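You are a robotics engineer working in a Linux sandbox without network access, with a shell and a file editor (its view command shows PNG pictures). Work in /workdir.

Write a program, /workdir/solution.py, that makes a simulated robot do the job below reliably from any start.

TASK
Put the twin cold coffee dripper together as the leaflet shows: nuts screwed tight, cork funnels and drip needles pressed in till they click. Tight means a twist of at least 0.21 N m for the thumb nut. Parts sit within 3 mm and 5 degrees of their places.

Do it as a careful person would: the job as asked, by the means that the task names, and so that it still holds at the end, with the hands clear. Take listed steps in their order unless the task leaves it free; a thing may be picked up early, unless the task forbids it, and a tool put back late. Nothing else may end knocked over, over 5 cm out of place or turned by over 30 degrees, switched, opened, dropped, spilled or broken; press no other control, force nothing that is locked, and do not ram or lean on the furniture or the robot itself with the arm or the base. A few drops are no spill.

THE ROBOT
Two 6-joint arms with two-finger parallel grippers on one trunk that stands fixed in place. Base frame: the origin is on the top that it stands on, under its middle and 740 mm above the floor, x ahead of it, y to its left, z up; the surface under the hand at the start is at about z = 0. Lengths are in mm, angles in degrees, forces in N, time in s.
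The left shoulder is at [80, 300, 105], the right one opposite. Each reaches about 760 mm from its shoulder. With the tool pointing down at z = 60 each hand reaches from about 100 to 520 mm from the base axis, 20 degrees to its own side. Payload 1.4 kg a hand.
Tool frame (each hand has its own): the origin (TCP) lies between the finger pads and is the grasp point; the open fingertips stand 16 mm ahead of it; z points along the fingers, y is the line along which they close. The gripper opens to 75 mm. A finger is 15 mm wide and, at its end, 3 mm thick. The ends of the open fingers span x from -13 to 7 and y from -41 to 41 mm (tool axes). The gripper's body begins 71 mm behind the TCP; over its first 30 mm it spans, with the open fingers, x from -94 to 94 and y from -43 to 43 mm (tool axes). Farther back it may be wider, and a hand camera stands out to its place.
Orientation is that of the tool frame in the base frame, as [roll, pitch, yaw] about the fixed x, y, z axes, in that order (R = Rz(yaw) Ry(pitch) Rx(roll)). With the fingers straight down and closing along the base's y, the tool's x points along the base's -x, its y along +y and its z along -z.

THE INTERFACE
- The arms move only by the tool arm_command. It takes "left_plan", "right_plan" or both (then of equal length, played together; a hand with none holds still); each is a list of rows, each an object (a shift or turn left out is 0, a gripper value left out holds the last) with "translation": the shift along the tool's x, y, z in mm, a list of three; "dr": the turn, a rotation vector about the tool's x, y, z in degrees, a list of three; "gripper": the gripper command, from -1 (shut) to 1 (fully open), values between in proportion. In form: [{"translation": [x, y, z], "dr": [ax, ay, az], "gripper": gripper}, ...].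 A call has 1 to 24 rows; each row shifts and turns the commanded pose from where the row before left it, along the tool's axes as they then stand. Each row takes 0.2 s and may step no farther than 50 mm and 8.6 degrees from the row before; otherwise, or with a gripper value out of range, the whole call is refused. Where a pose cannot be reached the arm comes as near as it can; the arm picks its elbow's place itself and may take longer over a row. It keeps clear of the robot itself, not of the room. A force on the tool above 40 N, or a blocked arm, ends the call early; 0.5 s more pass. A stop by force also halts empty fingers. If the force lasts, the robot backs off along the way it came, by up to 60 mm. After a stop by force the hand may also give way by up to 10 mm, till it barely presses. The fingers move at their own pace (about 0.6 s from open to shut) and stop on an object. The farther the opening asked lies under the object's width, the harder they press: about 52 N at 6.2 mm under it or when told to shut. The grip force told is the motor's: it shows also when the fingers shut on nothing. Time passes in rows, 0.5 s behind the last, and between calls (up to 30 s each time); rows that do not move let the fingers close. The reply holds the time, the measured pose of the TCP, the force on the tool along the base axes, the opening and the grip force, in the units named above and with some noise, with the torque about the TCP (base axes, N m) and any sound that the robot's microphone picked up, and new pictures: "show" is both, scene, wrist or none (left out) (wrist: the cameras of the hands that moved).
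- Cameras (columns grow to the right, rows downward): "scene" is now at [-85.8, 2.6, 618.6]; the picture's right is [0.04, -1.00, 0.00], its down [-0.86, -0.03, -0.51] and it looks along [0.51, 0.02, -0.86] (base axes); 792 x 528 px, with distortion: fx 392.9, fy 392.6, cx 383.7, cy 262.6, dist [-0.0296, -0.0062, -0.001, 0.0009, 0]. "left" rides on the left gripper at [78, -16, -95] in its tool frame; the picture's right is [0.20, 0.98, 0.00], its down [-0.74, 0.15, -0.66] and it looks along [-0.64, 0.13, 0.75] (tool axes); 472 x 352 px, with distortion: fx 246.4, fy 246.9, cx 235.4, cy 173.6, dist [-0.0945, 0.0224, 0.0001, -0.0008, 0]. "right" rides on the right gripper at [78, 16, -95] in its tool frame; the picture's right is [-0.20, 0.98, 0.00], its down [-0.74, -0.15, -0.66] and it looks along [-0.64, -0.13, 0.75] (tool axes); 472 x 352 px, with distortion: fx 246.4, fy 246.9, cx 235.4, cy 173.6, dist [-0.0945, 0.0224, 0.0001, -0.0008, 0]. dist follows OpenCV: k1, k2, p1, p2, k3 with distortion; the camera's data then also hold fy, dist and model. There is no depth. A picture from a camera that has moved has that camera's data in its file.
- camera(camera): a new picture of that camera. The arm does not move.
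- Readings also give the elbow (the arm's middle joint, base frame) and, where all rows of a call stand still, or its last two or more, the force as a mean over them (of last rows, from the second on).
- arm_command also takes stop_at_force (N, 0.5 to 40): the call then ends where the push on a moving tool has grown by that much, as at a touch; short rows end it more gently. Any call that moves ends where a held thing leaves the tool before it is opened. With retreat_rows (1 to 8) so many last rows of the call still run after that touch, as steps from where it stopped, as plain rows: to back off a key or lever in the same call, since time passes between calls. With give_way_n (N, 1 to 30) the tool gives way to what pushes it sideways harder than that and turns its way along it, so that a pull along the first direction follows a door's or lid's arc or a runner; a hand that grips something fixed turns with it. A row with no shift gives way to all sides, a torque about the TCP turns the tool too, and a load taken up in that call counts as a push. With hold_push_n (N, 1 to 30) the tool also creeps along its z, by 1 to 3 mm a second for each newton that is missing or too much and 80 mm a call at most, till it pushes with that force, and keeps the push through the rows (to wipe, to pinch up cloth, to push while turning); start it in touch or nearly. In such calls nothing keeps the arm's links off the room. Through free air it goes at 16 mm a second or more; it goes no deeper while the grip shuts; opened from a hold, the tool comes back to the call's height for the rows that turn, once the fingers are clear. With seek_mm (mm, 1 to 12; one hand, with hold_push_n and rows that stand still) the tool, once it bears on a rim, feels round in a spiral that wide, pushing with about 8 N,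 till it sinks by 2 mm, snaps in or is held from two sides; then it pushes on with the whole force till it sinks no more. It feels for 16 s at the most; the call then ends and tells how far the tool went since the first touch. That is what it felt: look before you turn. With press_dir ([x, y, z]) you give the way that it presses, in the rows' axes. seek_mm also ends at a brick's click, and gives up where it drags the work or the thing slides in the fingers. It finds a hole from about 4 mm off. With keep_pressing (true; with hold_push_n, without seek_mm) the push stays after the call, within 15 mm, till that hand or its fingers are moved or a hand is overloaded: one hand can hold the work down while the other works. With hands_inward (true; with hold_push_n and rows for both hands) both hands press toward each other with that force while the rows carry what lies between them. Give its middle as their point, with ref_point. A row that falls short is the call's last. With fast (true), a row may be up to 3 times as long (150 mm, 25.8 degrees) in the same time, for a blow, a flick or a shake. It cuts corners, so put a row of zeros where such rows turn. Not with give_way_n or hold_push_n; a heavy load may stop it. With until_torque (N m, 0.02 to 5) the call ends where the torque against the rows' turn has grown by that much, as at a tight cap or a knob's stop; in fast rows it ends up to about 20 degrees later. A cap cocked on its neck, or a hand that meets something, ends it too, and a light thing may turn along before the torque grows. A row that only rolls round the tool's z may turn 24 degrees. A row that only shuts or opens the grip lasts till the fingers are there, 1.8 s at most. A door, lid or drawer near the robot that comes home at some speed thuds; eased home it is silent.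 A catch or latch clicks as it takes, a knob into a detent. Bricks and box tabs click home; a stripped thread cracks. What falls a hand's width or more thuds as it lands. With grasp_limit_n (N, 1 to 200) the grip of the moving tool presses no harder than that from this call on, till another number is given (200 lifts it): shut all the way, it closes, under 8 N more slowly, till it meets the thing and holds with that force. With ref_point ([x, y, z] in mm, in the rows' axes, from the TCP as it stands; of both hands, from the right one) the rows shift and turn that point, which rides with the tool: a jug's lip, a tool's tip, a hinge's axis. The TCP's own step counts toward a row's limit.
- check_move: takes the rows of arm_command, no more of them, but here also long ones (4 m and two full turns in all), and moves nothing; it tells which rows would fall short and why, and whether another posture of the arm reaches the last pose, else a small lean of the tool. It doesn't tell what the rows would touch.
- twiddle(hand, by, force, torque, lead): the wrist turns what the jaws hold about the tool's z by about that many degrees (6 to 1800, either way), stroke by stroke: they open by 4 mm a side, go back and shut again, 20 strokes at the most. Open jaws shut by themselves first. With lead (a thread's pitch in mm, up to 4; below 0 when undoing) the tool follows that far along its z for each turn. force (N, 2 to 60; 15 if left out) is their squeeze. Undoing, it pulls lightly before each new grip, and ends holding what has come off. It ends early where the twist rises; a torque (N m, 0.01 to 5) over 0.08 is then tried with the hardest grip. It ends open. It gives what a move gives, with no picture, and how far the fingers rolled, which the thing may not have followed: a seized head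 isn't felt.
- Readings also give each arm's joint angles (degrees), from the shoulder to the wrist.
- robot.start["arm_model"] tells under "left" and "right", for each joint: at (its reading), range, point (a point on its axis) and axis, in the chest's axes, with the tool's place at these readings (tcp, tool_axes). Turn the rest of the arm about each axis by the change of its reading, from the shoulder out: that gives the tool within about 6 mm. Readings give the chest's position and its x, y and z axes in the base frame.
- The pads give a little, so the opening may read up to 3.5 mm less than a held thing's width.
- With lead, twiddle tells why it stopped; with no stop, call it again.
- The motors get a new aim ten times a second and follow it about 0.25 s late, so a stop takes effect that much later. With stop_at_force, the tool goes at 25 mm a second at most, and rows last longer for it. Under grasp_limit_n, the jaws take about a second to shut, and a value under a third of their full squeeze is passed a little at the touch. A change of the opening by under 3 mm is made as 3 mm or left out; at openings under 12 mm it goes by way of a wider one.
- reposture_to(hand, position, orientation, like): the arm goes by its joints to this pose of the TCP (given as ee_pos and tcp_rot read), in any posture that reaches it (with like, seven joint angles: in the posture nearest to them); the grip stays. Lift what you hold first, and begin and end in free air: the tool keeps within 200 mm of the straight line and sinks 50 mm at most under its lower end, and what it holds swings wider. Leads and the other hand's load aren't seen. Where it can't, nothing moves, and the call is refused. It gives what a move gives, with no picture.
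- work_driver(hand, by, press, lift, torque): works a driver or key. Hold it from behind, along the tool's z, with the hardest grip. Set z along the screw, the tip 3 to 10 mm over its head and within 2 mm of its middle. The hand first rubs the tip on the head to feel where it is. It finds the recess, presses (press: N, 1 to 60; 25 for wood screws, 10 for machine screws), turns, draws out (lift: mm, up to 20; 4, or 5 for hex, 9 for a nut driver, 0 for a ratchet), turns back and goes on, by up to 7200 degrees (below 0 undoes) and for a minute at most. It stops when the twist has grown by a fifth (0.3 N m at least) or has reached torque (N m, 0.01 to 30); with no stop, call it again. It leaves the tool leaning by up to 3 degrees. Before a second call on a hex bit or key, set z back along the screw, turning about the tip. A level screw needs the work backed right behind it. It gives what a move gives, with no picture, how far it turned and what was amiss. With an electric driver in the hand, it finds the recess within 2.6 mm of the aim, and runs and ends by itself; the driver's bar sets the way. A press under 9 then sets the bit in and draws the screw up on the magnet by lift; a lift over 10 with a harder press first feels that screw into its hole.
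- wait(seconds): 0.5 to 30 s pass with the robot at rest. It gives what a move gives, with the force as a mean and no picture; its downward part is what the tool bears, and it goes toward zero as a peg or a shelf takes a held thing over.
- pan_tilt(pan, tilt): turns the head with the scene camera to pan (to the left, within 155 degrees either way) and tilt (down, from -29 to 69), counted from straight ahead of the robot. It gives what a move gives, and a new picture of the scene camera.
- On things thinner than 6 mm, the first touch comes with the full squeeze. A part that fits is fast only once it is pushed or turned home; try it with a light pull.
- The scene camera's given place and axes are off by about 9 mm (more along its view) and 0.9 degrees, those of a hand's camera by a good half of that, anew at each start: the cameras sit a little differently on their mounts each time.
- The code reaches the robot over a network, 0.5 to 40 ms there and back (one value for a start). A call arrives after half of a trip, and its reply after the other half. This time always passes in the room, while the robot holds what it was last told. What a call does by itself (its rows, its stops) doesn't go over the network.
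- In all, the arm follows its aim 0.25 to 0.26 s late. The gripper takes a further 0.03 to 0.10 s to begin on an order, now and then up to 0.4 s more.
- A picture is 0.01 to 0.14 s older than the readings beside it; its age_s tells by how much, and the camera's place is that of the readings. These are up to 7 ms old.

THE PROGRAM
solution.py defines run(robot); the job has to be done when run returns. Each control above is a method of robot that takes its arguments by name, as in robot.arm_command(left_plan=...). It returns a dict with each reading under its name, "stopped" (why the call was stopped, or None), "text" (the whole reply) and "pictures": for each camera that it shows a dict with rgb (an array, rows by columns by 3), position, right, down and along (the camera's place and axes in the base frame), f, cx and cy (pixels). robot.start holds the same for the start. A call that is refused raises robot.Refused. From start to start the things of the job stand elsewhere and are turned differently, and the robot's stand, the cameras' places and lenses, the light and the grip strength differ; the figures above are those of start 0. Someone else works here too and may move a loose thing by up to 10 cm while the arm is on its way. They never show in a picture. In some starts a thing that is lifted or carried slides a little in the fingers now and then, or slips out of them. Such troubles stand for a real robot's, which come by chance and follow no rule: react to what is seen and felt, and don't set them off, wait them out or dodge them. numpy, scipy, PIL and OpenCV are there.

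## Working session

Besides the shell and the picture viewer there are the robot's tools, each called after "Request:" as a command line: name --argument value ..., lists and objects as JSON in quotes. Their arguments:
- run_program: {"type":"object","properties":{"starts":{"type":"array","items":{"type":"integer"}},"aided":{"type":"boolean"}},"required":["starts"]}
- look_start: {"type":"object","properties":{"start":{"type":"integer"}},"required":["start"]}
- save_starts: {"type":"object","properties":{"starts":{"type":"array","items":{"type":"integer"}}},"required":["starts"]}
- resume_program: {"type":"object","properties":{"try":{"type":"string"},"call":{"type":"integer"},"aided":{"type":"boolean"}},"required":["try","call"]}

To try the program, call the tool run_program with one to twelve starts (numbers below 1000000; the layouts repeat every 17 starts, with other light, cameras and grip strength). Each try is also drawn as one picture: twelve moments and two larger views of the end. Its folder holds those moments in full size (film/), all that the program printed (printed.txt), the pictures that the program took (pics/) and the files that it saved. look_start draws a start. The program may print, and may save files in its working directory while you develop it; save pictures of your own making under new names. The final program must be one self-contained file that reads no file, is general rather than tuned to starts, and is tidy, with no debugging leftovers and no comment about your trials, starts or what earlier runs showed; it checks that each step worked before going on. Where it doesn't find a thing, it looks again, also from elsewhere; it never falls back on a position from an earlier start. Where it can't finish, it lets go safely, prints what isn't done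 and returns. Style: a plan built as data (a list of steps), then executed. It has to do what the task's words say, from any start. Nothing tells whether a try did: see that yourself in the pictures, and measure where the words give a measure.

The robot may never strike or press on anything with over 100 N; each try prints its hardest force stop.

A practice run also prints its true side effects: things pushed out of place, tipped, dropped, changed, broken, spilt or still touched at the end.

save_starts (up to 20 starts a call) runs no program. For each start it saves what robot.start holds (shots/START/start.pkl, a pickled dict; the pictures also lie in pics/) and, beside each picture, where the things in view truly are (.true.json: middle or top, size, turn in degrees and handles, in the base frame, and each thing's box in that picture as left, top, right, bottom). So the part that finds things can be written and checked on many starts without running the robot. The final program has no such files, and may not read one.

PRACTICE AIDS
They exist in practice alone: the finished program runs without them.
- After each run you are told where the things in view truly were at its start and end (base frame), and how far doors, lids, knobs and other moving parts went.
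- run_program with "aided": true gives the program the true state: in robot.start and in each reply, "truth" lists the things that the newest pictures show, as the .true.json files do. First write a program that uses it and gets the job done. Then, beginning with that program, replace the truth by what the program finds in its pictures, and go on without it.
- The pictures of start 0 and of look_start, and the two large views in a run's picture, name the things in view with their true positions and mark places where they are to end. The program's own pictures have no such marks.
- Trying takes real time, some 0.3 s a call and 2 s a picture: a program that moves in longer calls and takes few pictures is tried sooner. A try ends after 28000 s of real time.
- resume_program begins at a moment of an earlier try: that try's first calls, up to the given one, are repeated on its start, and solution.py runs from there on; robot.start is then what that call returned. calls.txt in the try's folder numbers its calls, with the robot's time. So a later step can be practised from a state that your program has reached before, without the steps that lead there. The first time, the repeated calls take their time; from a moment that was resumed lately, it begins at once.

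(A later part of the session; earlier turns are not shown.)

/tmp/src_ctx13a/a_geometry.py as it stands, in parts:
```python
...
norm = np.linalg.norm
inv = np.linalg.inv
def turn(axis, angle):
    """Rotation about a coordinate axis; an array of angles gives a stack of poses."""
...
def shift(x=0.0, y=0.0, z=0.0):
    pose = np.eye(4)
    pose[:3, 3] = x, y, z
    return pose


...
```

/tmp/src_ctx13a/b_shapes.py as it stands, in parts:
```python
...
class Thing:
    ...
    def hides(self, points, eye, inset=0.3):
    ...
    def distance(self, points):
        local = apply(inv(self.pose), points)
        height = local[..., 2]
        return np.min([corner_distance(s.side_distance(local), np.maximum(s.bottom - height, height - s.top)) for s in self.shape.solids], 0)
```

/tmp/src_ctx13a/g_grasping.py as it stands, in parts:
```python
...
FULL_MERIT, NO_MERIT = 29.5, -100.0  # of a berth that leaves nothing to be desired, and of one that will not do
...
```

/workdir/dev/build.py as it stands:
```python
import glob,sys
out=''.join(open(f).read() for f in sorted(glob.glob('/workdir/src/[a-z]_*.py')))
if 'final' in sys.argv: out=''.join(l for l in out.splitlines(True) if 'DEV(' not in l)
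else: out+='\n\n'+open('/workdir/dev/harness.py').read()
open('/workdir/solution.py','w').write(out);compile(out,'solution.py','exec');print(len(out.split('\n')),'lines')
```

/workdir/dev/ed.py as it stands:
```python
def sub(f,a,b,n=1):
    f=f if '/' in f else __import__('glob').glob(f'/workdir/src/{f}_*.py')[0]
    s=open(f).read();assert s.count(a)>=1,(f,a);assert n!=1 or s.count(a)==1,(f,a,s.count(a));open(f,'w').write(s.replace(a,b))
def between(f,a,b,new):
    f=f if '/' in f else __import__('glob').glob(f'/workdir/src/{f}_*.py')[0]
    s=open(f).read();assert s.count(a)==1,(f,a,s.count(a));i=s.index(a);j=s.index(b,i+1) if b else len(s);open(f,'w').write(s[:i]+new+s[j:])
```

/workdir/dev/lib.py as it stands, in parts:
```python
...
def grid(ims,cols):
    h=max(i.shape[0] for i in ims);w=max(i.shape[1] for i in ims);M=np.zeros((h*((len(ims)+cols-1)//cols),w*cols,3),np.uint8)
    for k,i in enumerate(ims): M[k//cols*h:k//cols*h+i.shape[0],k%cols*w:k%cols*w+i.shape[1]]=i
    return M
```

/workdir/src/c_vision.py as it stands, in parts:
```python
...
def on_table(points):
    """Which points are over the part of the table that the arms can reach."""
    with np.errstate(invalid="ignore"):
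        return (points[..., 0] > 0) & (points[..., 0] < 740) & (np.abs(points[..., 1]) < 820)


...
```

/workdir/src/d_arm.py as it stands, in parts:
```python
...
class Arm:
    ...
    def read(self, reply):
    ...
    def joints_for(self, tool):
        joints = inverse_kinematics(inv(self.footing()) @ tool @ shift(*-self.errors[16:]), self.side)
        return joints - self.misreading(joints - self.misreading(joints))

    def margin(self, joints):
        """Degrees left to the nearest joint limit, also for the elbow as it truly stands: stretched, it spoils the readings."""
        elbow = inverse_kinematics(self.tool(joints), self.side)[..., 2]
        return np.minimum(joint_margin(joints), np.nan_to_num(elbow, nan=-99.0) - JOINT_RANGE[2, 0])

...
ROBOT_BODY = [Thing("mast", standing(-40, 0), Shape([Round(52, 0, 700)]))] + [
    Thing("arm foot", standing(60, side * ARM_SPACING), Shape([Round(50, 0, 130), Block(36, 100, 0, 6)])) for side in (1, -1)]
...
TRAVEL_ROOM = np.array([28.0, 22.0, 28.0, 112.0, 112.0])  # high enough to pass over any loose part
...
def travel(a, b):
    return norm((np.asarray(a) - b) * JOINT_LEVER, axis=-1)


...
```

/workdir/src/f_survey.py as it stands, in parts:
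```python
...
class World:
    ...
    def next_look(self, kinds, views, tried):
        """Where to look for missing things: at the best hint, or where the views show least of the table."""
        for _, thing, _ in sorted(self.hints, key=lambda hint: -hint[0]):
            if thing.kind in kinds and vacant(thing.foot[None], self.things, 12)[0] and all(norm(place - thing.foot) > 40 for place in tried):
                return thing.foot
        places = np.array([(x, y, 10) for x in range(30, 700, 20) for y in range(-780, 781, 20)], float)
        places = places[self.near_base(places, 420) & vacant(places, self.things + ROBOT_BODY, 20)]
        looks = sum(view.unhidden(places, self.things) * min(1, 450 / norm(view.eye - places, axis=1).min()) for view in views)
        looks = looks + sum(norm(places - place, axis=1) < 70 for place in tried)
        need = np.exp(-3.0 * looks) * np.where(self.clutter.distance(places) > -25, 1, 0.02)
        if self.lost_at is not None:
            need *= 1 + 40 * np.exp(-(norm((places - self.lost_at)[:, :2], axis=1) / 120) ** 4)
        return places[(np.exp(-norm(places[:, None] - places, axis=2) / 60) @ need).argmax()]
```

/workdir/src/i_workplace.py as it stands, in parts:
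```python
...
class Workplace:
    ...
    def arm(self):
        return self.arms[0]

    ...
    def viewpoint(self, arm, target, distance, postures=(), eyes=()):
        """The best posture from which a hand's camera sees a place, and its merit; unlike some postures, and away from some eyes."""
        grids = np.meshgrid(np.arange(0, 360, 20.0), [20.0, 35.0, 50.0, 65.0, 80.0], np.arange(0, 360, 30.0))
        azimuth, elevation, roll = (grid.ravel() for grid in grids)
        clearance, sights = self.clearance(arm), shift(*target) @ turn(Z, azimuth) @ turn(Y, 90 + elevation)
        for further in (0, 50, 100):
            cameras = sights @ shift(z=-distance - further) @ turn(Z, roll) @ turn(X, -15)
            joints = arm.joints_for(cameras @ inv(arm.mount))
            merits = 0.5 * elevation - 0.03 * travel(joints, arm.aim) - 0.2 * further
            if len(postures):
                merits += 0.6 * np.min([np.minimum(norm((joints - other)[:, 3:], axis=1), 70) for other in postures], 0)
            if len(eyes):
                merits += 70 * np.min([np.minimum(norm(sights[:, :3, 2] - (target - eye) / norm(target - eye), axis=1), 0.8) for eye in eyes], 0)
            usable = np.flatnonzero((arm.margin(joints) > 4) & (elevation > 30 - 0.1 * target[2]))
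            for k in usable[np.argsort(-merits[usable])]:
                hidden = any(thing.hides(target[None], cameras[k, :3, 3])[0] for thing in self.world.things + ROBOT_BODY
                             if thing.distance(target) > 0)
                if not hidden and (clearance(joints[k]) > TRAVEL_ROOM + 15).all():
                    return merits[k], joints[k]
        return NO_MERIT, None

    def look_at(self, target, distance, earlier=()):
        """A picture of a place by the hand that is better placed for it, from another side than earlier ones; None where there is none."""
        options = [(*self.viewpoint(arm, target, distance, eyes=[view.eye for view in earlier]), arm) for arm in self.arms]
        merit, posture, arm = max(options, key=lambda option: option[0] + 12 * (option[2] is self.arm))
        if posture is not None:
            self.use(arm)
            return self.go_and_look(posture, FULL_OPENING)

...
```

View /tmp/m1.png

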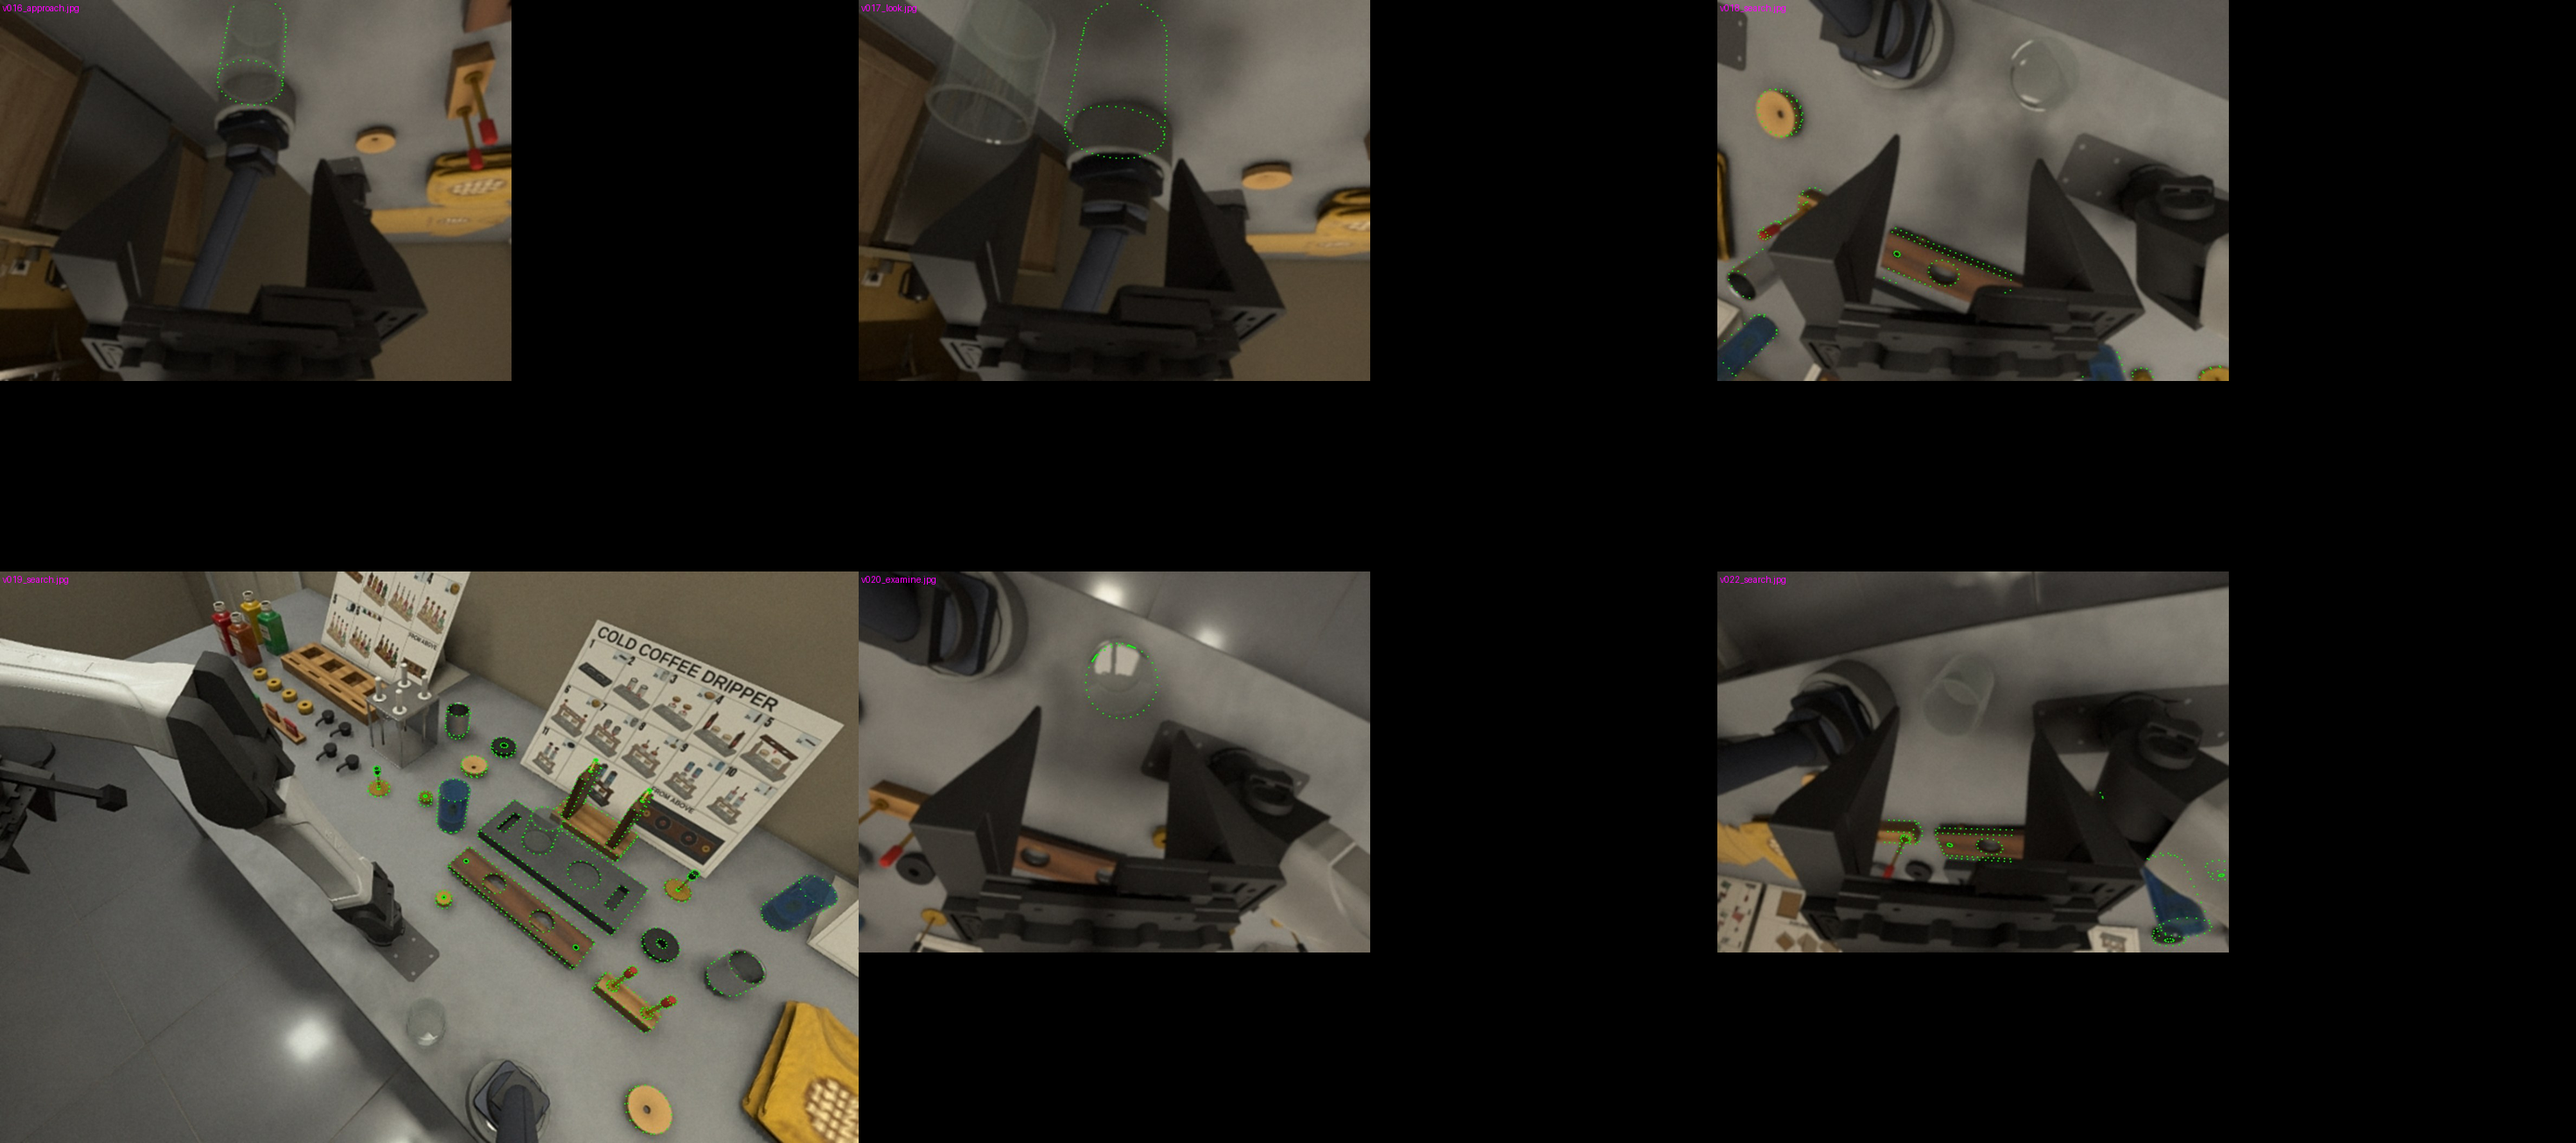

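```bash
cd /workdir; python3 - <<'E'
exec(open('/workdir/dev/ed.py').read())
sub('c','(points[..., 0] > 0) & (points[..., 0] < 740)','(points[..., 0] > -70) & (points[..., 0] < 780)')
sub('f','for x in range(30, 700, 20) for y in range(-780, 781, 20)','for x in range(-30, 740, 20) for y in range(-780, 781, 20)')
between('i','''        grids = np.meshgrid(np.arange(0, 360, 20.0), [20.0''','''    def look_at(''','''        grids = np.meshgrid(np.arange(0, 360, 20.0), [20.0, 35.0, 50.0, 65.0, 80.0], np.arange(0, 360, 30.0), [0.0, 50.0, 100.0])
        azimuth, elevation, roll, further = (grid.ravel() for grid in grids)
        cameras = shift(*target) @ turn(Z, azimuth) @ turn(Y, 90 + elevation)
        sights = cameras[:, :3, 2].copy()
        cameras[:, :3, 3] -= (distance + further)[:, None] * sights
        cameras = cameras @ turn(Z, roll) @ turn(X, -15)
        joints = arm.joints_for(cameras @ inv(arm.mount))
        merits = 0.5 * elevation - 0.03 * travel(joints, arm.aim) - 0.4 * further
        if len(postures):
            merits += 0.6 * np.min([np.minimum(norm((joints - other)[:, 3:], axis=1), 70) for other in postures], 0)
        if len(eyes):
            merits += 70 * np.min([np.minimum(norm(sights - (target - eye) / norm(target - eye), axis=1), 0.8) for eye in eyes], 0)
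        usable, clearance = np.flatnonzero((arm.margin(joints) > 4) & (elevation > 30 - 0.1 * target[2])), self.clearance(arm)
        for k in usable[np.argsort(-merits[usable])]:
            hidden = any(thing.hides(target[None], cameras[k, :3, 3])[0] for thing in self.world.things + ROBOT_BODY
                         if thing.distance(target) > 0)
            if not hidden and (clearance(joints[k]) > TRAVEL_ROOM + 15).all():
                return merits[k], joints[k]
        return NO_MERIT, None

''')
E
echo "{'resume':'054_start49/state_39.pkl','steps':1}" > dev/conf.txt; python3 dev/build.py; grep -n "on_table" src/*.py; cat dev/st.py
```

```text
2554 lines
src/c_vision.py:78:        spots = spots[on_table(spots)]
src/c_vision.py:202:def on_table(points):
src/e_finding.py:102:            keep = on_table(middles)
src/f_survey.py:201:                yaws, wanted = np.arange(-45, 46, 3.0), on_table
exec(open('/workdir/dev/inhand_data.py').read().split("if __name__")[0])
def load(f):
    job,step=Upk(open('/workdir/runs/'+f,'rb')).load();job.world.clutter.field=job.world.clutter.field.astype(float);job.world.__dict__.setdefault('searched',True);job.world.clutter.__dict__.setdefault('furniture',[]);job.__dict__.setdefault('slides',[]);job.world.__dict__.setdefault('surveyed',{t.kind:t.pose for t in job.world.first_seen})
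    for a in job.arms: a.__dict__.setdefault('hold',a.load and HOLDS[a.load.kind])
    return job,step
def states(run): return sorted([f.split('runs/')[1] for f in glob.glob(f'/workdir/runs/{run}/state_*.pkl')],key=lambda f:int(f.split('_')[-1][:-4]))
RUNS=[f'039_start{k}' for k in (1,3,4,6,7)]+[f'043_start{k}' for k in (0,2,5,8,9,10,11,12,13,14,15,16)]
```

Request:
resume_program --try "054_start49" --call 39 --aided true

```text
start 49: the program ran to its end; ended at 170 s after 23 calls; force stops 0; side effects: none; picture: runs/055_start49/film.png
truly, at the start (base frame, mm): dripper shelf middle [245.0, 170.0, 17.0], turned -90.0 degrees; dripper leg middle [490.0, 220.0, 76.0], turned -90.0 degrees; coffee flask middle [185.0, 427.0, 36.0], turned -37.0 degrees; grounds cup middle [514.0, 551.0, 34.0], turned -114.0 degrees; mesh filter middle [266.0, 544.0, 30.0], turned 178.0 degrees; water tank middle [304.0, 373.0, 48.0], turned 159.0 degrees; tank lid middle [548.0, 437.0, 8.0], turned 160.0 degrees; dripper leg middle [490.0, 120.0, 76.0], turned -90.0 degrees; coffee flask middle [54.0, 100.0, 36.0], turned 1.0 degrees; grounds cup middle [368.0, -137.0, 34.0], turned 44.0 degrees; mesh filter middle [479.0, -15.0, 30.0], turned -82.0 degrees; water tank middle [553.0, -165.0, 48.0], turned 84.0 degrees; tank lid middle [352.0, -40.0, 8.0], turned -127.0 degrees; cork funnel middle [452.0, 442.0, 8.0], turned 168.0 degrees; thumb nut middle [166.0, 264.0, 8.0], turned 162.0 degrees; drip needle middle [230.0, -17.0, 52.0], turned 90.0 degrees
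truly, at the end (base frame, mm): dripper shelf middle [245.0, 170.0, 17.0], turned -90.0 degrees; dripper leg middle [490.0, 220.0, 76.0], turned -90.0 degrees; coffee flask middle [370.0, 221.0, 55.0], turned -117.0 degrees; grounds cup middle [514.0, 551.0, 34.0], turned -114.0 degrees; mesh filter middle [266.0, 544.0, 30.0], turned 178.0 degrees; water tank middle [304.0, 373.0, 48.0], turned 159.0 degrees; tank lid middle [548.0, 437.0, 8.0], turned 160.0 degrees; dripper leg middle [490.0, 120.0, 76.0], turned -90.0 degrees; coffee flask middle [370.0, 120.0, 55.0], turned 60.0 degrees; grounds cup middle [368.0, -137.0, 34.0], turned 44.0 degrees; mesh filter middle [479.0, -15.0, 30.0], turned -82.0 degrees; water tank middle [553.0, -165.0, 48.0], turned 84.0 degrees; tank lid middle [352.0, -40.0, 8.0], turned -127.0 degrees; cork funnel middle [452.0, 442.0, 8.0], turned 168.0 degrees; thumb nut middle [166.0, 264.0, 8.0], turned 162.0 degrees; drip needle middle [230.0, -17.0, 52.0], turned 90.0 degrees
```

```bash
cd /workdir; grep -v "^  #" runs/055_start49/log.txt | cut -c1-150 | head -32; sed -n 1,125p src/c_vision.py
```

```text
STEP fit the right flask state_39.pkl sim 0 real 0
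take flask [53.1  95.14 -0.  ] left 50.27 30.0 -130.0 to [370.98 113.32  19.  ] 0.0
route 1 [-66.44 -30.71 116.39  80.92  25.36  62.21]
review flask [53.1  95.14 -0.  ] [-3.4  -5.81  0.  ] 0.27
   pic v001_approach.jpg
review flask [49.7  89.33 -0.  ] [6.36 1.26 0.  ] 0.07
lost flask [49.7  89.33 -0.  ]
   pic v002_look.jpg
found flask [ -9.93 131.07   0.  ] 0.29
take flask [ -9.93 131.07   0.  ] left 52.21 22.0 -90.0 to [370.98 113.32  19.  ] 0.0
route 2 [-121.26  -34.8   117.06   78.83  -12.7   -27.35]
review flask [ -9.93 131.07   0.  ] [ 6.1  -0.15  0.  ] 0.28
   pic v003_approach.jpg
review flask [ -3.83 130.91   0.  ] [ 0.2  -0.06  0.  ] 0.33
pinpoint [-0.6   3.32  1.41]
   pic v004_look.jpg
   truth flask [-6.0, 138.0, 36.0] [0.0, 72.0] tilt 0 yaw 0.0 | believed-true [ 1.77 -3.82] 1.4 tilt 0.0
settle [ 1.23 -0.47  2.88] [0.0, -0.1, 0.9]
settle [ 0.57  0.97 -1.73] [-0.6, 0.2, 0.3]
settle [ 0.07  1.08 -1.84] [1.0, 0.2, 0.8]
gripped 53.8 [-1.49 -0.47 -1.38  0.09 -0.15 -0.02]
inhand [ 2.05 -0.07 -0.14 -0.23 -1.69 -0.01] 27.69 [-0.21 -0.14 -0.77  0.03 -5.65  0.  ] 22.17
   truth flask [-7.0, 170.0, 141.0] [104.0, 177.0] tilt 1 yaw -1.0 | believed-true [ 1.99 -3.82] 2.1 tilt 1.0
   pic v005_inhand.jpg
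bring 29.39 -30.49
route 4 [-30.85   2.82  91.3   64.78  -1.65   1.68]
inhand [ 2.12 -0.18 -0.73  0.02 -1.61 -0.01] 44.75 [ 0.06 -0.01 -0.09 -0.11 -3.6  -0.01] 39.37
   truth flask [341.0, 134.0, 148.0] [112.0, 185.0] tilt 1 yaw 59.0 | believed-true [ 0.76 -4.29] 0.0 tilt 0.7
   pic v006_inhand.jpg
inhand [ 1.87  0.11 -0.25 -0.01 -1.45  0.01] 49.9 [-1.83 -0.07  0.02  0.13 -5.75  0.02] 43.57
   truth flask [368.0, 118.0, 74.0] [37.0, 110.0] tilt 1 yaw 59.0 | believed-true [ 0.99 -4.42] -0.1 tilt 0.4
   pic v007_inhand.jpg


# ---------------------------------------------------------------------------
# Pictures, and fitting the edges of known shapes to them
# ---------------------------------------------------------------------------
class View:
    """One picture with the pose of the camera that took it, and what carried that camera."""

    def __init__(self, picture, carrier=None):
        self.rgb, self.carrier = picture["rgb"], carrier
        self.pose = shift(*picture["position"])
        self.pose[:3, :3] = Rotation.from_matrix(np.c_[picture["right"], picture["down"], picture["along"]]).as_matrix()
        self.reading = self.pose  # what the carrier needs to tell where its camera was
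        self.focal = np.array([picture["f"], picture.get("fy", picture["f"])])
        self.centre = np.array([picture["cx"], picture["cy"]])
        self.distortion = np.asarray(picture.get("dist", np.zeros(5)), float)
        self.masked = np.zeros(self.rgb.shape[:2], np.uint8)
        self.screen = np.zeros(4)  # a plane in the camera's frame, in front of which nothing is masked
        image = cv2.GaussianBlur(self.rgb.astype(np.float32), (0, 0), 0.6)
        self.take_edges(image, 10 / np.sqrt(cv2.GaussianBlur(image, (0, 0), 1.5) + 8))

    def take_edges(self, image, gain):
        """The gain evens out the picture's grain between light and shade."""
        self.gradient, self.gain = [cv2.Sobel(image, -1, dx, 1 - dx) / 8 for dx in (1, 0)], gain
        gx, gy = (gradient * gain for gradient in self.gradient)
        tensor = np.dstack([(gx * gx - gy * gy).mean(2), (2 * gx * gy).mean(2)])
        self.grain = tensor / (norm(tensor, axis=2, keepdims=True) + 4)  # edge directions, by twice their angle

    def suited_to(self, kind):
        """This view, or for a glass vessel one whose edges are mostly those of its tint."""
        if not SHAPES[kind].clear:
            return self
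        levels, view = 20 * np.sqrt(self.rgb.astype(np.float32) + 8), copy(self)
        light = cv2.GaussianBlur(levels.mean(2), (0, 0), 0.6)
        if kind == "flask":
            green = cv2.GaussianBlur(levels @ np.float32([-0.5, 1, -0.5]), (0, 0), 1.0)
            image = np.dstack([8 * cv2.GaussianBlur(np.clip(green - np.median(green), -4, 7), (0, 0), 1.2), 0.5 * light])
        else:
            image = np.dstack([cv2.GaussianBlur(levels @ np.float32([-1, 0, 1]), (0, 0), 0.8), 0.3 * light])
        view.take_edges(image, np.ones_like(image))
        return view

    @property
    def eye(self):
        return self.pose[:3, 3]

    def steepness(self, point):
        return (self.eye - point)[2] / norm(self.eye - point)

    def to_pixels(self, local):
        flat = local[..., :2] / np.maximum(local[..., 2:], 1e-3)
        x, y = flat[..., 0], flat[..., 1]
        r2 = np.minimum(x * x + y * y, 3)
        k1, k2, p1, p2 = self.distortion[:4]
        gain = 1 + r2 * (k1 + r2 * k2)
        bent = [x * gain + 2 * p1 * x * y + p2 * (r2 + 2 * x * x), y * gain + p1 * (r2 + 2 * y * y) + 2 * p2 * x * y]
        return np.stack(bent, -1) * self.focal + self.centre

    def project(self, points):
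        return self.to_pixels(apply(inv(self.pose), points))

    def on_level(self, pixels, z):
        """Where the rays through the pixels meet a level plane; NaN where they do not."""
        matrix = np.array([[self.focal[0], 0, self.centre[0]], [0, self.focal[1], self.centre[1]], [0, 0, 1]])
        flat = cv2.undistortPoints(np.asarray(pixels, float).reshape(-1, 1, 2), matrix, self.distortion)[:, 0]
        rays = np.c_[flat, np.ones(len(flat))] @ self.pose[:3, :3].T
        return self.eye + rays * ((z - self.eye[2]) / np.where(rays[:, 2] < -0.1, rays[:, 2], np.nan))[:, None]

    def pixel_grid(self, step):
        rows, columns = self.masked.shape
        return np.stack(np.meshgrid(np.arange(4, columns - 4, step), np.arange(4, rows - 4, step)), -1).reshape(-1, 2)

    def colours(self, things):
        """Lightness, red over green and green over blue as logarithms, counted from the table's own colour."""
        red, green, blue = cv2.split(np.log(cv2.GaussianBlur(self.rgb.astype(np.float32), (0, 0), 0.8) + 6))
        colours = np.dstack([(red + green + blue) / 3, red - green, green - blue])
        spots = self.on_level(self.pixel_grid(12), 0)
        spots = spots[on_table(spots)]
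        spots = spots[self.unhidden(spots, things)]
        seen = sample(colours, self.project(spots)) if len(spots) > 20 else colours[::12, ::12].reshape(-1, 3)
        greyest = seen[np.argsort(norm(seen[:, 1:], axis=1))[:int(0.7 * len(seen))]]
        return colours - np.median(seen[norm(seen[:, 1:] - np.median(greyest[:, 1:], 0), axis=1) < 0.08], 0)

    def spots(self, points):
        """The pixels of points, and which of them fall within the picture and not on a masked part of it."""
        local = apply(inv(self.pose), points)
        pixels = self.to_pixels(local)
        inside = (local[..., 2] > 20) & ((pixels > 3) & (pixels < np.array(self.rgb.shape[1::-1]) - 4)).all(-1)
        index = np.where(inside[..., None], pixels + 0.5, 0).astype(int)
        return pixels, inside & ((self.masked[index[..., 1], index[..., 0]] == 0) | (local @ self.screen[:3] + self.screen[3] > 0))

    def shows(self, points):
        return self.spots(points)[1]

    def unhidden(self, points, things):
        keep = self.shows(points)
        for thing in things:
            if keep.any() and thing.near_sight(points[keep], self.eye):
                keep[keep] = ~thing.hides(points[keep], self.eye)
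        return keep

    def mask_balls(self, balls):
        local = apply(inv(self.pose), balls[:, :3])
        around = np.array([[np.cos(a), np.sin(a), 0] for a in np.arange(0, 2 * np.pi, 0.5)])
        for centre, radius in zip(local, balls[:, 3]):
            if centre[2] > radius + 20:
                facing = Rotation.align_vectors(centre[None], UP[None])[0].apply(around)
                self.mask_hull(apply(self.pose, centre + radius * facing), 1)

    def mask_hull(self, points, margin):
        hull = cv2.convexHull(np.clip(self.project(points), -2e4, 2e4).round().astype(np.int32))
        cv2.fillConvexPoly(self.masked, hull, 1)
        cv2.polylines(self.masked, [hull], True, 1, 2 * margin + 1)

    def normals(self, points, directions):
        along = self.project(points + 0.2 * directions) - self.project(points)
        return along[..., ::-1] * [1, -1] / np.maximum(norm(along, axis=-1, keepdims=True), 1e-9)

    def contrast(self, pixels, normals, steps):
        """Strength of the edge across the normals at some steps along them, less what runs the other way."""
        pixels, normals = pixels[:, None], normals[:, None]
        gx, gy = (sample(image, pixels + normals * steps[:, None]) * sample(self.gain, pixels) for image in self.gradient)
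        nx, ny = normals[..., :1], normals[..., 1:]
        across, along = (np.sqrt((g * g).mean(-1)) for g in (gx * nx + gy * ny, gx * ny - gy * nx))
        return across - 0.5 * along
```

```bash
cd /workdir; grep -n -B12 "TROUBLE" runs/054_start53/log.txt | cut -c1-330 | tail -14; echo; grep -n -B24 "TROUBLE" runs/054_start56/log.txt | grep -v "  #" | cut -c1-200; echo; awk '/^STEP fit the right lid state_516/,0' runs/054_start48/log.txt | grep "inhand \|SLID\|truth\|take\|gripped\|TROUBLE" | cut -c1-170
```

```text
329-  #95 arm_command left t=290.7 real=4.1 rows=24 F=[-2.1, -0.2, -4.0] w=75.1 
330-  #96 arm_command left t=295.2 real=5.2 rows=20 F=[-0.1, 5.3, -1.9] w=75.1 
331-review cork [  83.88 -144.3    -0.  ] [-0.17 -1.17 -0.  ] 0.62
332-   pic v044_approach.jpg
333-  #97 arm_command left t=297.5 real=2.2 rows=8 F=[0.1, 1.2, 1.6] w=75.1 
334-review cork [  83.71 -145.47   -0.  ] [ 0.7  -0.15  0.  ] 0.51
335-pinpoint [-0.19  0.3   0.41]
336-   pic v045_look.jpg
337-   truth cork [166.0, 247.0, 8.0] [0.0, 16.0] tilt 0 yaw -10.0 | believed-true [ -81.78 -392.33] 0.4 tilt 0.0
338-  #98 arm_command left t=298.9 real=1.2 rows=3 F=[-0.3, -1.5, 0.4] w=75.1 
339-settle [-0.79 -0.74  6.71] [-0.3, -1.5, 0.4]
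340-  #99 arm_command left t=299.6 real=0.7 rows=1 F=[0.3, 0.3, 1.5] w=75.1 {'left hand out of reach, approached as far as the arm can': "row 1 (row 1: the arm would meet the robot's body; short by 4.0 mm and 0.0 degrees)"}
341:TROUBLE fit the left cork the left arm fell short

140-poise [0.48 0.35 0.98]
142-lower [ 0.66  0.35  1.7   0.08 -0.36 -0.03] -2.0 2.0
146-locate [-0.3   0.21 -0.92 -0.38 -0.06 -0.27] 0.85 {}
147-   pic v016_seat.jpg
148-VERIFY fit the left flask [ 0.43 -6.11  1.21 -7.2  -0.01 -0.  ] 0.15 0.37
149-   pic v017_verify.jpg
150-   truth flask [368.0, 320.0, 58.0] [18.0, 98.0] tilt 7 yaw 149.0 | believed-true [0.04 6.49] 1.0 tilt 0.0
151-route 1 [ 23.55   3.01  97.29  76.07  16.08 -66.79]
153-route 1 [ 3.87  3.05 91.23 79.45 10.84 82.23]
155-free 0 [369.82 326.86  56.13] 0.0 51.91 0
156-free 0 [366.63 326.91  56.71] 6.74 93.04 0
157-free 0 [366.61 326.9   56.77] 6.81 92.95 0
158-examined flask [368.04 326.49  55.  ] [366.56 326.91  56.11] 6.74 0.34
159-   truth flask [368.0, 320.0, 58.0] [18.0, 98.0] tilt 7 yaw 149.0 | believed-true [-1.44  6.91] 2.4 tilt 6.7
160-   pic v018_examine.jpg
161-   pic v019_examine.jpg
162-INSPECT [-1.48  0.42  1.11  0.34  6.73  0.  ]
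163:TROUBLE fit the left flask the flask sits askew

take lid [414.88 474.08   0.  ] left 52.17 42.0 -30.0 to [384.   226.12 272.  ] 0.0
   truth lid [409.0, 469.0, 8.0] [0.0, 16.0] tilt 0 yaw 70.0 | believed-true [12.01  6.58] -2.2 tilt 0.0
gripped 53.8 [-1.26  0.24 -0.59 -0.15 -0.02  0.05]
inhand [-1.73 -0.08  1.19  0.29  1.12 -0.01] 105.14 [-1.55  0.04  1.27 -0.03  2.7   0.  ] 93.77
   truth lid [344.0, 505.0, 104.0] [95.0, 113.0] tilt 2 yaw 70.0 | believed-true [11.88  7.59] -0.5 tilt 2.0
inhand [1.98 0.06 0.79 0.06 0.81 0.  ] 91.03 [ 0.13 -0.    1.17  0.12  2.13 -0.01] 88.18
   truth lid [338.0, 221.0, 341.0] [327.0, 355.0] tilt 9 yaw 101.0 | believed-true [12.55  7.94] 4.5 tilt 9.0
inhand [ 2.12  0.06  0.78 -0.    0.81  0.  ] 86.68 [ 0.14  0.03  1.19  0.08  2.14 -0.  ] 87.19
   truth lid [370.0, 216.0, 319.0] [311.0, 327.0] tilt 0 yaw 102.0 | believed-true [12.85  9.04] -1.7 tilt 0.1
  #529 camera left t=None real=0.8 rows=0 F=None w=None {'taken': ''}
inhand [ 1.99  0.14  0.91 -0.1   0.41  0.01] 78.1 [ 1.83 -0.19  4.15 -0.31 11.77  0.06] 104.19
   truth lid [372.0, 220.0, 289.0] [280.0, 297.0] tilt 1 yaw 102.0 | believed-true [12.68  7.75] -0.2 tilt 0.4
SLID [-0.56 -0.24  4.3 ] 26.09
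TROUBLE fit the right lid the lid has slid in the fingers
inhand [ 1.93 -0.17  0.08 -0.15 -0.05 -0.01] 99.19 [ 2.06 -0.17  3.06 -0.23  8.26  0.02] 14.11
   truth lid [337.0, 224.0, 340.0] [326.0, 354.0] tilt 11 yaw 92.0 | believed-true [12.41  8.53] 8.9 tilt 0.6
inhand [ 2.04 -0.02 -0.09 -0.02 -2.35 -0.  ] 42.12 [ 1.73 -0.07  0.07  0.19 -3.81  0.01] 73.07
   truth lid [368.0, 218.0, 318.0] [304.0, 333.0] tilt 12 yaw 92.0 | believed-true [13.15  8.72] 8.6 tilt 0.2
SLID [ 2.17 -0.43  0.17] 30.95
TROUBLE fit the right lid the lid has slid in the fingers
inhand [ 2.02 -0.15 -1.05 -0.01  2.56 -0.01] 41.88 [ 1.29  0.27 -3.8   0.07 -7.49  0.03] 95.27
   truth lid [259.0, 115.0, 116.0] [104.0, 128.0] tilt 7 yaw 52.0 | believed-true [14.41  6.11] 7.8 tilt 0.5
SLID [ 1.61 -1.46 -3.36] 53.39
inhand [-0.43  0.15  0.1   0.02 -0.02  0.01] 98.23 [ 1.94 -0.3  -0.07 -0.42 -3.58 -0.06] 89.31
   truth lid [327.0, 37.0, 34.0] [25.0, 43.0] tilt 1 yaw 52.0 | believed-true [13.54  3.28] 1.3 tilt 0.3
take lid [342.1   38.04  -0.  ] left 53.45 39.0 -50.22 to [384.   226.12 272.  ] 0.0
   truth lid [328.0, 35.0, 8.0] [0.0, 16.0] tilt 0 yaw 52.0 | believed-true [12.19  4.94] 0.2 tilt 0.0
gripped 53.4 [-0.85 -0.76 -0.94  0.12  0.03  0.13]
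inhand [ 1.94  0.21  0.16 -0.05 -0.02  0.01] 96.42 [ 2.1  -0.04  0.86 -0.08 -3.24 -0.01] 84.43
   truth lid [284.0, 84.0, 105.0] [96.0, 114.0] tilt 1 yaw 52.0 | believed-true [14.13  7.11] 1.8 tilt 1.3
inhand [ 1.81  0.15  0.25 -0.04  0.38  0.01] 92.54 [ 2.27 -0.02  0.64 -0.2  -3.07 -0.01] 91.12
   truth lid [340.0, 223.0, 340.0] [327.0, 354.0] tilt 9 yaw 91.0 | believed-true [13.75  8.66] 4.1 tilt 9.0
inhand [ 1.83  0.16  0.26 -0.09  0.4   0.01] 90.36 [ 2.07 -0.    0.74 -0.19 -3.22 -0.01] 89.28
   truth lid [370.0, 218.0, 319.0] [311.0, 327.0] tilt 0 yaw 92.0 | believed-true [13.56  8.32] -1.1 tilt 0.3
  #555 camera left t=None real=0.8 rows=0 F=None w=None {'taken': ''}
inhand [ 1.85  0.15  0.17 -0.03  0.51  0.01] 78.31 [-1.41  0.02  1.18 -0.13  2.31  0.01] 79.18
   truth lid [372.0, 220.0, 289.0] [280.0, 297.0] tilt 0 yaw 92.0 | believed-true [13.4   8.74] -0.1 tilt 0.8
   truth lid [372.0, 220.0, 275.0] [267.0, 283.0] tilt 0 yaw 92.0 | believed-true [12.    6.12] -0.0 tilt 0.0
```

```bash
cd /workdir; cat dev/inhand_data.py | head -40; sed -n 1,96p src/b_shapes.py; sed -n 156,180p src/b_shapes.py
```

```text
exec(open('/workdir/dev/lib.py').read())
import re
class Upk(pickle.Unpickler):
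    def persistent_load(s,p): return None if p[0]=='log' else globals()[p[1]] if p[0]=='cls' else SHAPES[p[1]] if p[0]=='shape' else None
def nums(s): return np.array([float(x) for x in re.findall(r'-?\d+\.?\d*(?:e-?\d+)?',s)])
def picture(png):
    p=json.load(open(png[:-4]+'.json'));p['rgb']=cv2.imread(png)[...,::-1].copy();return p
_small={}
def small(f): return cv2.resize(cv2.imread(f),(59,44),interpolation=cv2.INTER_AREA).astype(np.float32)
def original(run,jpg):
    if run not in _small: _small[run]={f:small(f) for f in sorted(glob.glob(run+'/pics/*.png')) if 'scene' not in f}
    im=small(run+'/'+jpg);d={f:np.abs(im-p).mean() for f,p in _small[run].items()};b=min(d,key=d.get)
    return b if d[b]<2.5 else None
if __name__=='__main__':
  out=[]
  for run in sorted(sum([glob.glob(f'/workdir/runs/{p}_*') for p in sys.argv[1:]],[])):
    L=open(run+'/log.txt').read().splitlines();st=sorted(glob.glob(run+'/state_*.pkl'))
    if not st: continue
    job,_=Upk(open(st[0],'rb')).load();mounts={a.name:a.mount for a in job.arms};carry=0
    for i,l in enumerate(L):
        if l.startswith('  #'):
            n=int(l.split()[0][1:]);m=re.search(r' w=([\d.]+)',l)
            if m: w=float(m[1])
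        elif l.startswith('take '):
            kind=l.split()[1];t=l.split(']')[1].split();hand=t[0];lean=float(t[2]);hold=HOLDS[kind]
        elif l.startswith('gripped'):
            slip=nums(l)[1:];g0=nudge(slip*[1,0,1,0,1,0],hold.pads)@inv(hold.grasp(lean));g=g0;k=0;carry+=1;pecked=0
        elif l.startswith('lower'): pecked+=1
        elif l.startswith('inhand'):
            v=nums(l);err=None
            if L[i+1].startswith('   truth'):
                t=nums(L[i+1]);err=t[-2],t[5],t[-1]
                if norm(t[-4:-2])>45: err=None
            jpg=[x.split()[1] for x in L[i+1:i+5] if x.startswith('   pic')];has=jpg and original(run,jpg[0]);up=g0[:3,2]
            if has:
                p=json.load(open(has[:-4]+'.json'));up=mounts[hand][:3,:3]@np.array([p['right'][2],p['down'][2],p['along'][2]])
            d=dict(has=has,run=run,n=n,hand=hand,kind=kind,lean=lean,w=w,mount=mounts[hand],g0=g0,g=g,k=k,carry=carry,up=up,pecked=pecked,
                   dz=None if err is None else err[0]+(g0-g)[:3,3]@up,tilt=None if err is None else err[1],btilt=None if err is None else err[2])
            out.append(d);k+=1
            if any(x.startswith('SLID') for x in L[i+1:i+3]): g=shift(*hold.pads)@nudge(v[7:13])@shift(*-hold.pads)@g


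# ---------------------------------------------------------------------------
# The shapes of the kit, each in its own frame with z = 0 at its foot
# ---------------------------------------------------------------------------
@dataclass(frozen=True)
class Round:
    """An upright cylinder or tube; a ring where bottom and top are equal."""
    radius: float
    bottom: float
    top: float
    bore: float = 0.0
    y: float = 0.0

    def lines(self, eye, spacing):
        thin = self.bore and self.radius - self.bore < spacing  # the rim shows as one edge
        lines = []
        for radius, z in {(self.radius, self.bottom), (0 if thin else self.radius, self.top), (self.bore, self.top)}:
            if radius:
                a = np.linspace(0, 2 * np.pi, max(10, int(2 * np.pi * radius / spacing)), endpoint=False)
                lines.append(np.c_[radius * np.cos(a), self.y + radius * np.sin(a), 0 * a + z, -np.sin(a), np.cos(a), 0 * a])
        towards = np.arctan2(eye[1] - self.y, eye[0])
        half = np.arccos(min(1.0, self.radius / max(1e-6, np.hypot(eye[0], eye[1] - self.y))))
        for a in (towards - half, towards + half):
            x, y = self.radius * np.cos(a), self.y + self.radius * np.sin(a)
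            lines.append(segment((x, y, self.bottom), (x, y, self.top), spacing))
        return lines

    def crossing(self, start, way, inset):
        """Where along start + t * way a ray is within the outline seen from above."""
        flat = start[:, :2] - [0, self.y]
        a, b = (way[:, :2] ** 2).sum(1), (flat * way[:, :2]).sum(1)
        root = np.sqrt(np.maximum(b * b - a * ((flat ** 2).sum(1) - (self.radius - inset) ** 2), 0))
        return (-b - root) / a, (-b + root) / a

    def side_distance(self, points):
        radial = np.hypot(points[..., 0], points[..., 1] - self.y)
        return np.maximum(radial - self.radius, self.bore - radial) if self.bore else radial - self.radius


@dataclass(frozen=True)
class Block:
    """A box given by its half lengths; a rectangle where bottom and top are equal."""
    half_x: float
    half_y: float
    bottom: float
    top: float
    y: float = 0.0

    def lines(self, eye, spacing):
        corners = [(i * self.half_x, self.y + j * self.half_y) for i, j in ((1, 1), (-1, 1), (-1, -1), (1, -1))]
        lines = []
        for a, b in zip(corners, corners[1:] + corners[:1]):
            lines += [segment((*a, z), (*b, z), spacing) for z in {self.bottom, self.top}]
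            lines.append(segment((*a, self.bottom), (*a, self.top), spacing))
        return lines

    def crossing(self, start, way, inset):
        flat, half = start[:, :2] - [0, self.y], np.array([self.half_x, self.half_y]) - inset
        a, b = (-half - flat) / way[:, :2], (half - flat) / way[:, :2]
        return np.minimum(a, b).max(1), np.maximum(a, b).min(1)

    def side_distance(self, points):
        return corner_distance(np.abs(points[..., 0]) - self.half_x, np.abs(points[..., 1] - self.y) - self.half_y)


def segment(start, end, spacing):
    """Points along a straight edge, each followed by the edge's direction."""
    start, way = np.asarray(start, float), np.subtract(end, start)
    count = int(norm(way) / spacing)
    points = start + way * ((np.arange(count) + 0.5) / max(count, 1))[:, None]
    return np.c_[points, np.tile(way / max(norm(way), 1e-9), (count, 1))]


def corner_distance(a, b):
    return np.hypot(np.maximum(a, 0), np.maximum(b, 0)) + np.minimum(np.maximum(a, b), 0)


def both(shape):
    return [shape, replace(shape, y=-shape.y)]


class Shape:
    """Solids, and marks that only show as edges, also through a clear wall; surface points outline it for keeping clear."""

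    def __init__(self, solids, marks=(), clear=False):
        self.solids, self.marks, self.clear = solids, marks, clear
        self.height = max(solid.top for solid in solids)
        eyes = [np.array([x, y, 0.0]) for x, y in ((1e4, 0), (0, 1e4))]
        points = np.vstack([line[:, :3] for solid in solids for eye in eyes for line in solid.lines(eye, 12)])
        self.surface = points[np.unique(np.round(points / 8), axis=0, return_index=True)[1]]
        self.round = all(isinstance(solid, Round) for solid in solids)
        self.extent = norm(points, axis=1).max() + 12


STATION, POST = 50.0, 115.0  # distances of a flask and of a leg from the middle of the base

    def near_sight(self, points, eye):
        """A quick test of whether the thing could stand between the eye and any of the points."""
        way = points - eye
        share = np.clip(way @ (self.foot - eye) / (way * way).sum(1), 0, 1)
        return norm(eye + way * share[:, None] - self.foot, axis=1).min() < self.shape.extent

    def hides(self, points, eye, inset=0.3):
        start = apply(inv(self.pose), points)
        way = apply(inv(self.pose), eye) - start
        way[np.abs(way) < 1e-9] = 1e-9
        hidden = np.zeros(len(points), bool)
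        for solid in self.shape.solids:
            a, b = (solid.bottom + inset - start[:, 2]) / way[:, 2], (solid.top - inset - start[:, 2]) / way[:, 2]
            enter, leave = solid.crossing(start, way, inset)
            hidden |= np.maximum(np.maximum(np.minimum(a, b), enter), 0) < np.minimum(np.minimum(np.maximum(a, b), leave), 1)
        return hidden

    def near(self, points, reach):
        return np.abs(points - self.foot).max(-1) < self.shape.extent + reach

    def distance(self, points):
        local = apply(inv(self.pose), points)
        height = local[..., 2]
        return np.min([corner_distance(s.side_distance(local), np.maximum(s.bottom - height, height - s.top)) for s in self.shape.solids], 0)
```

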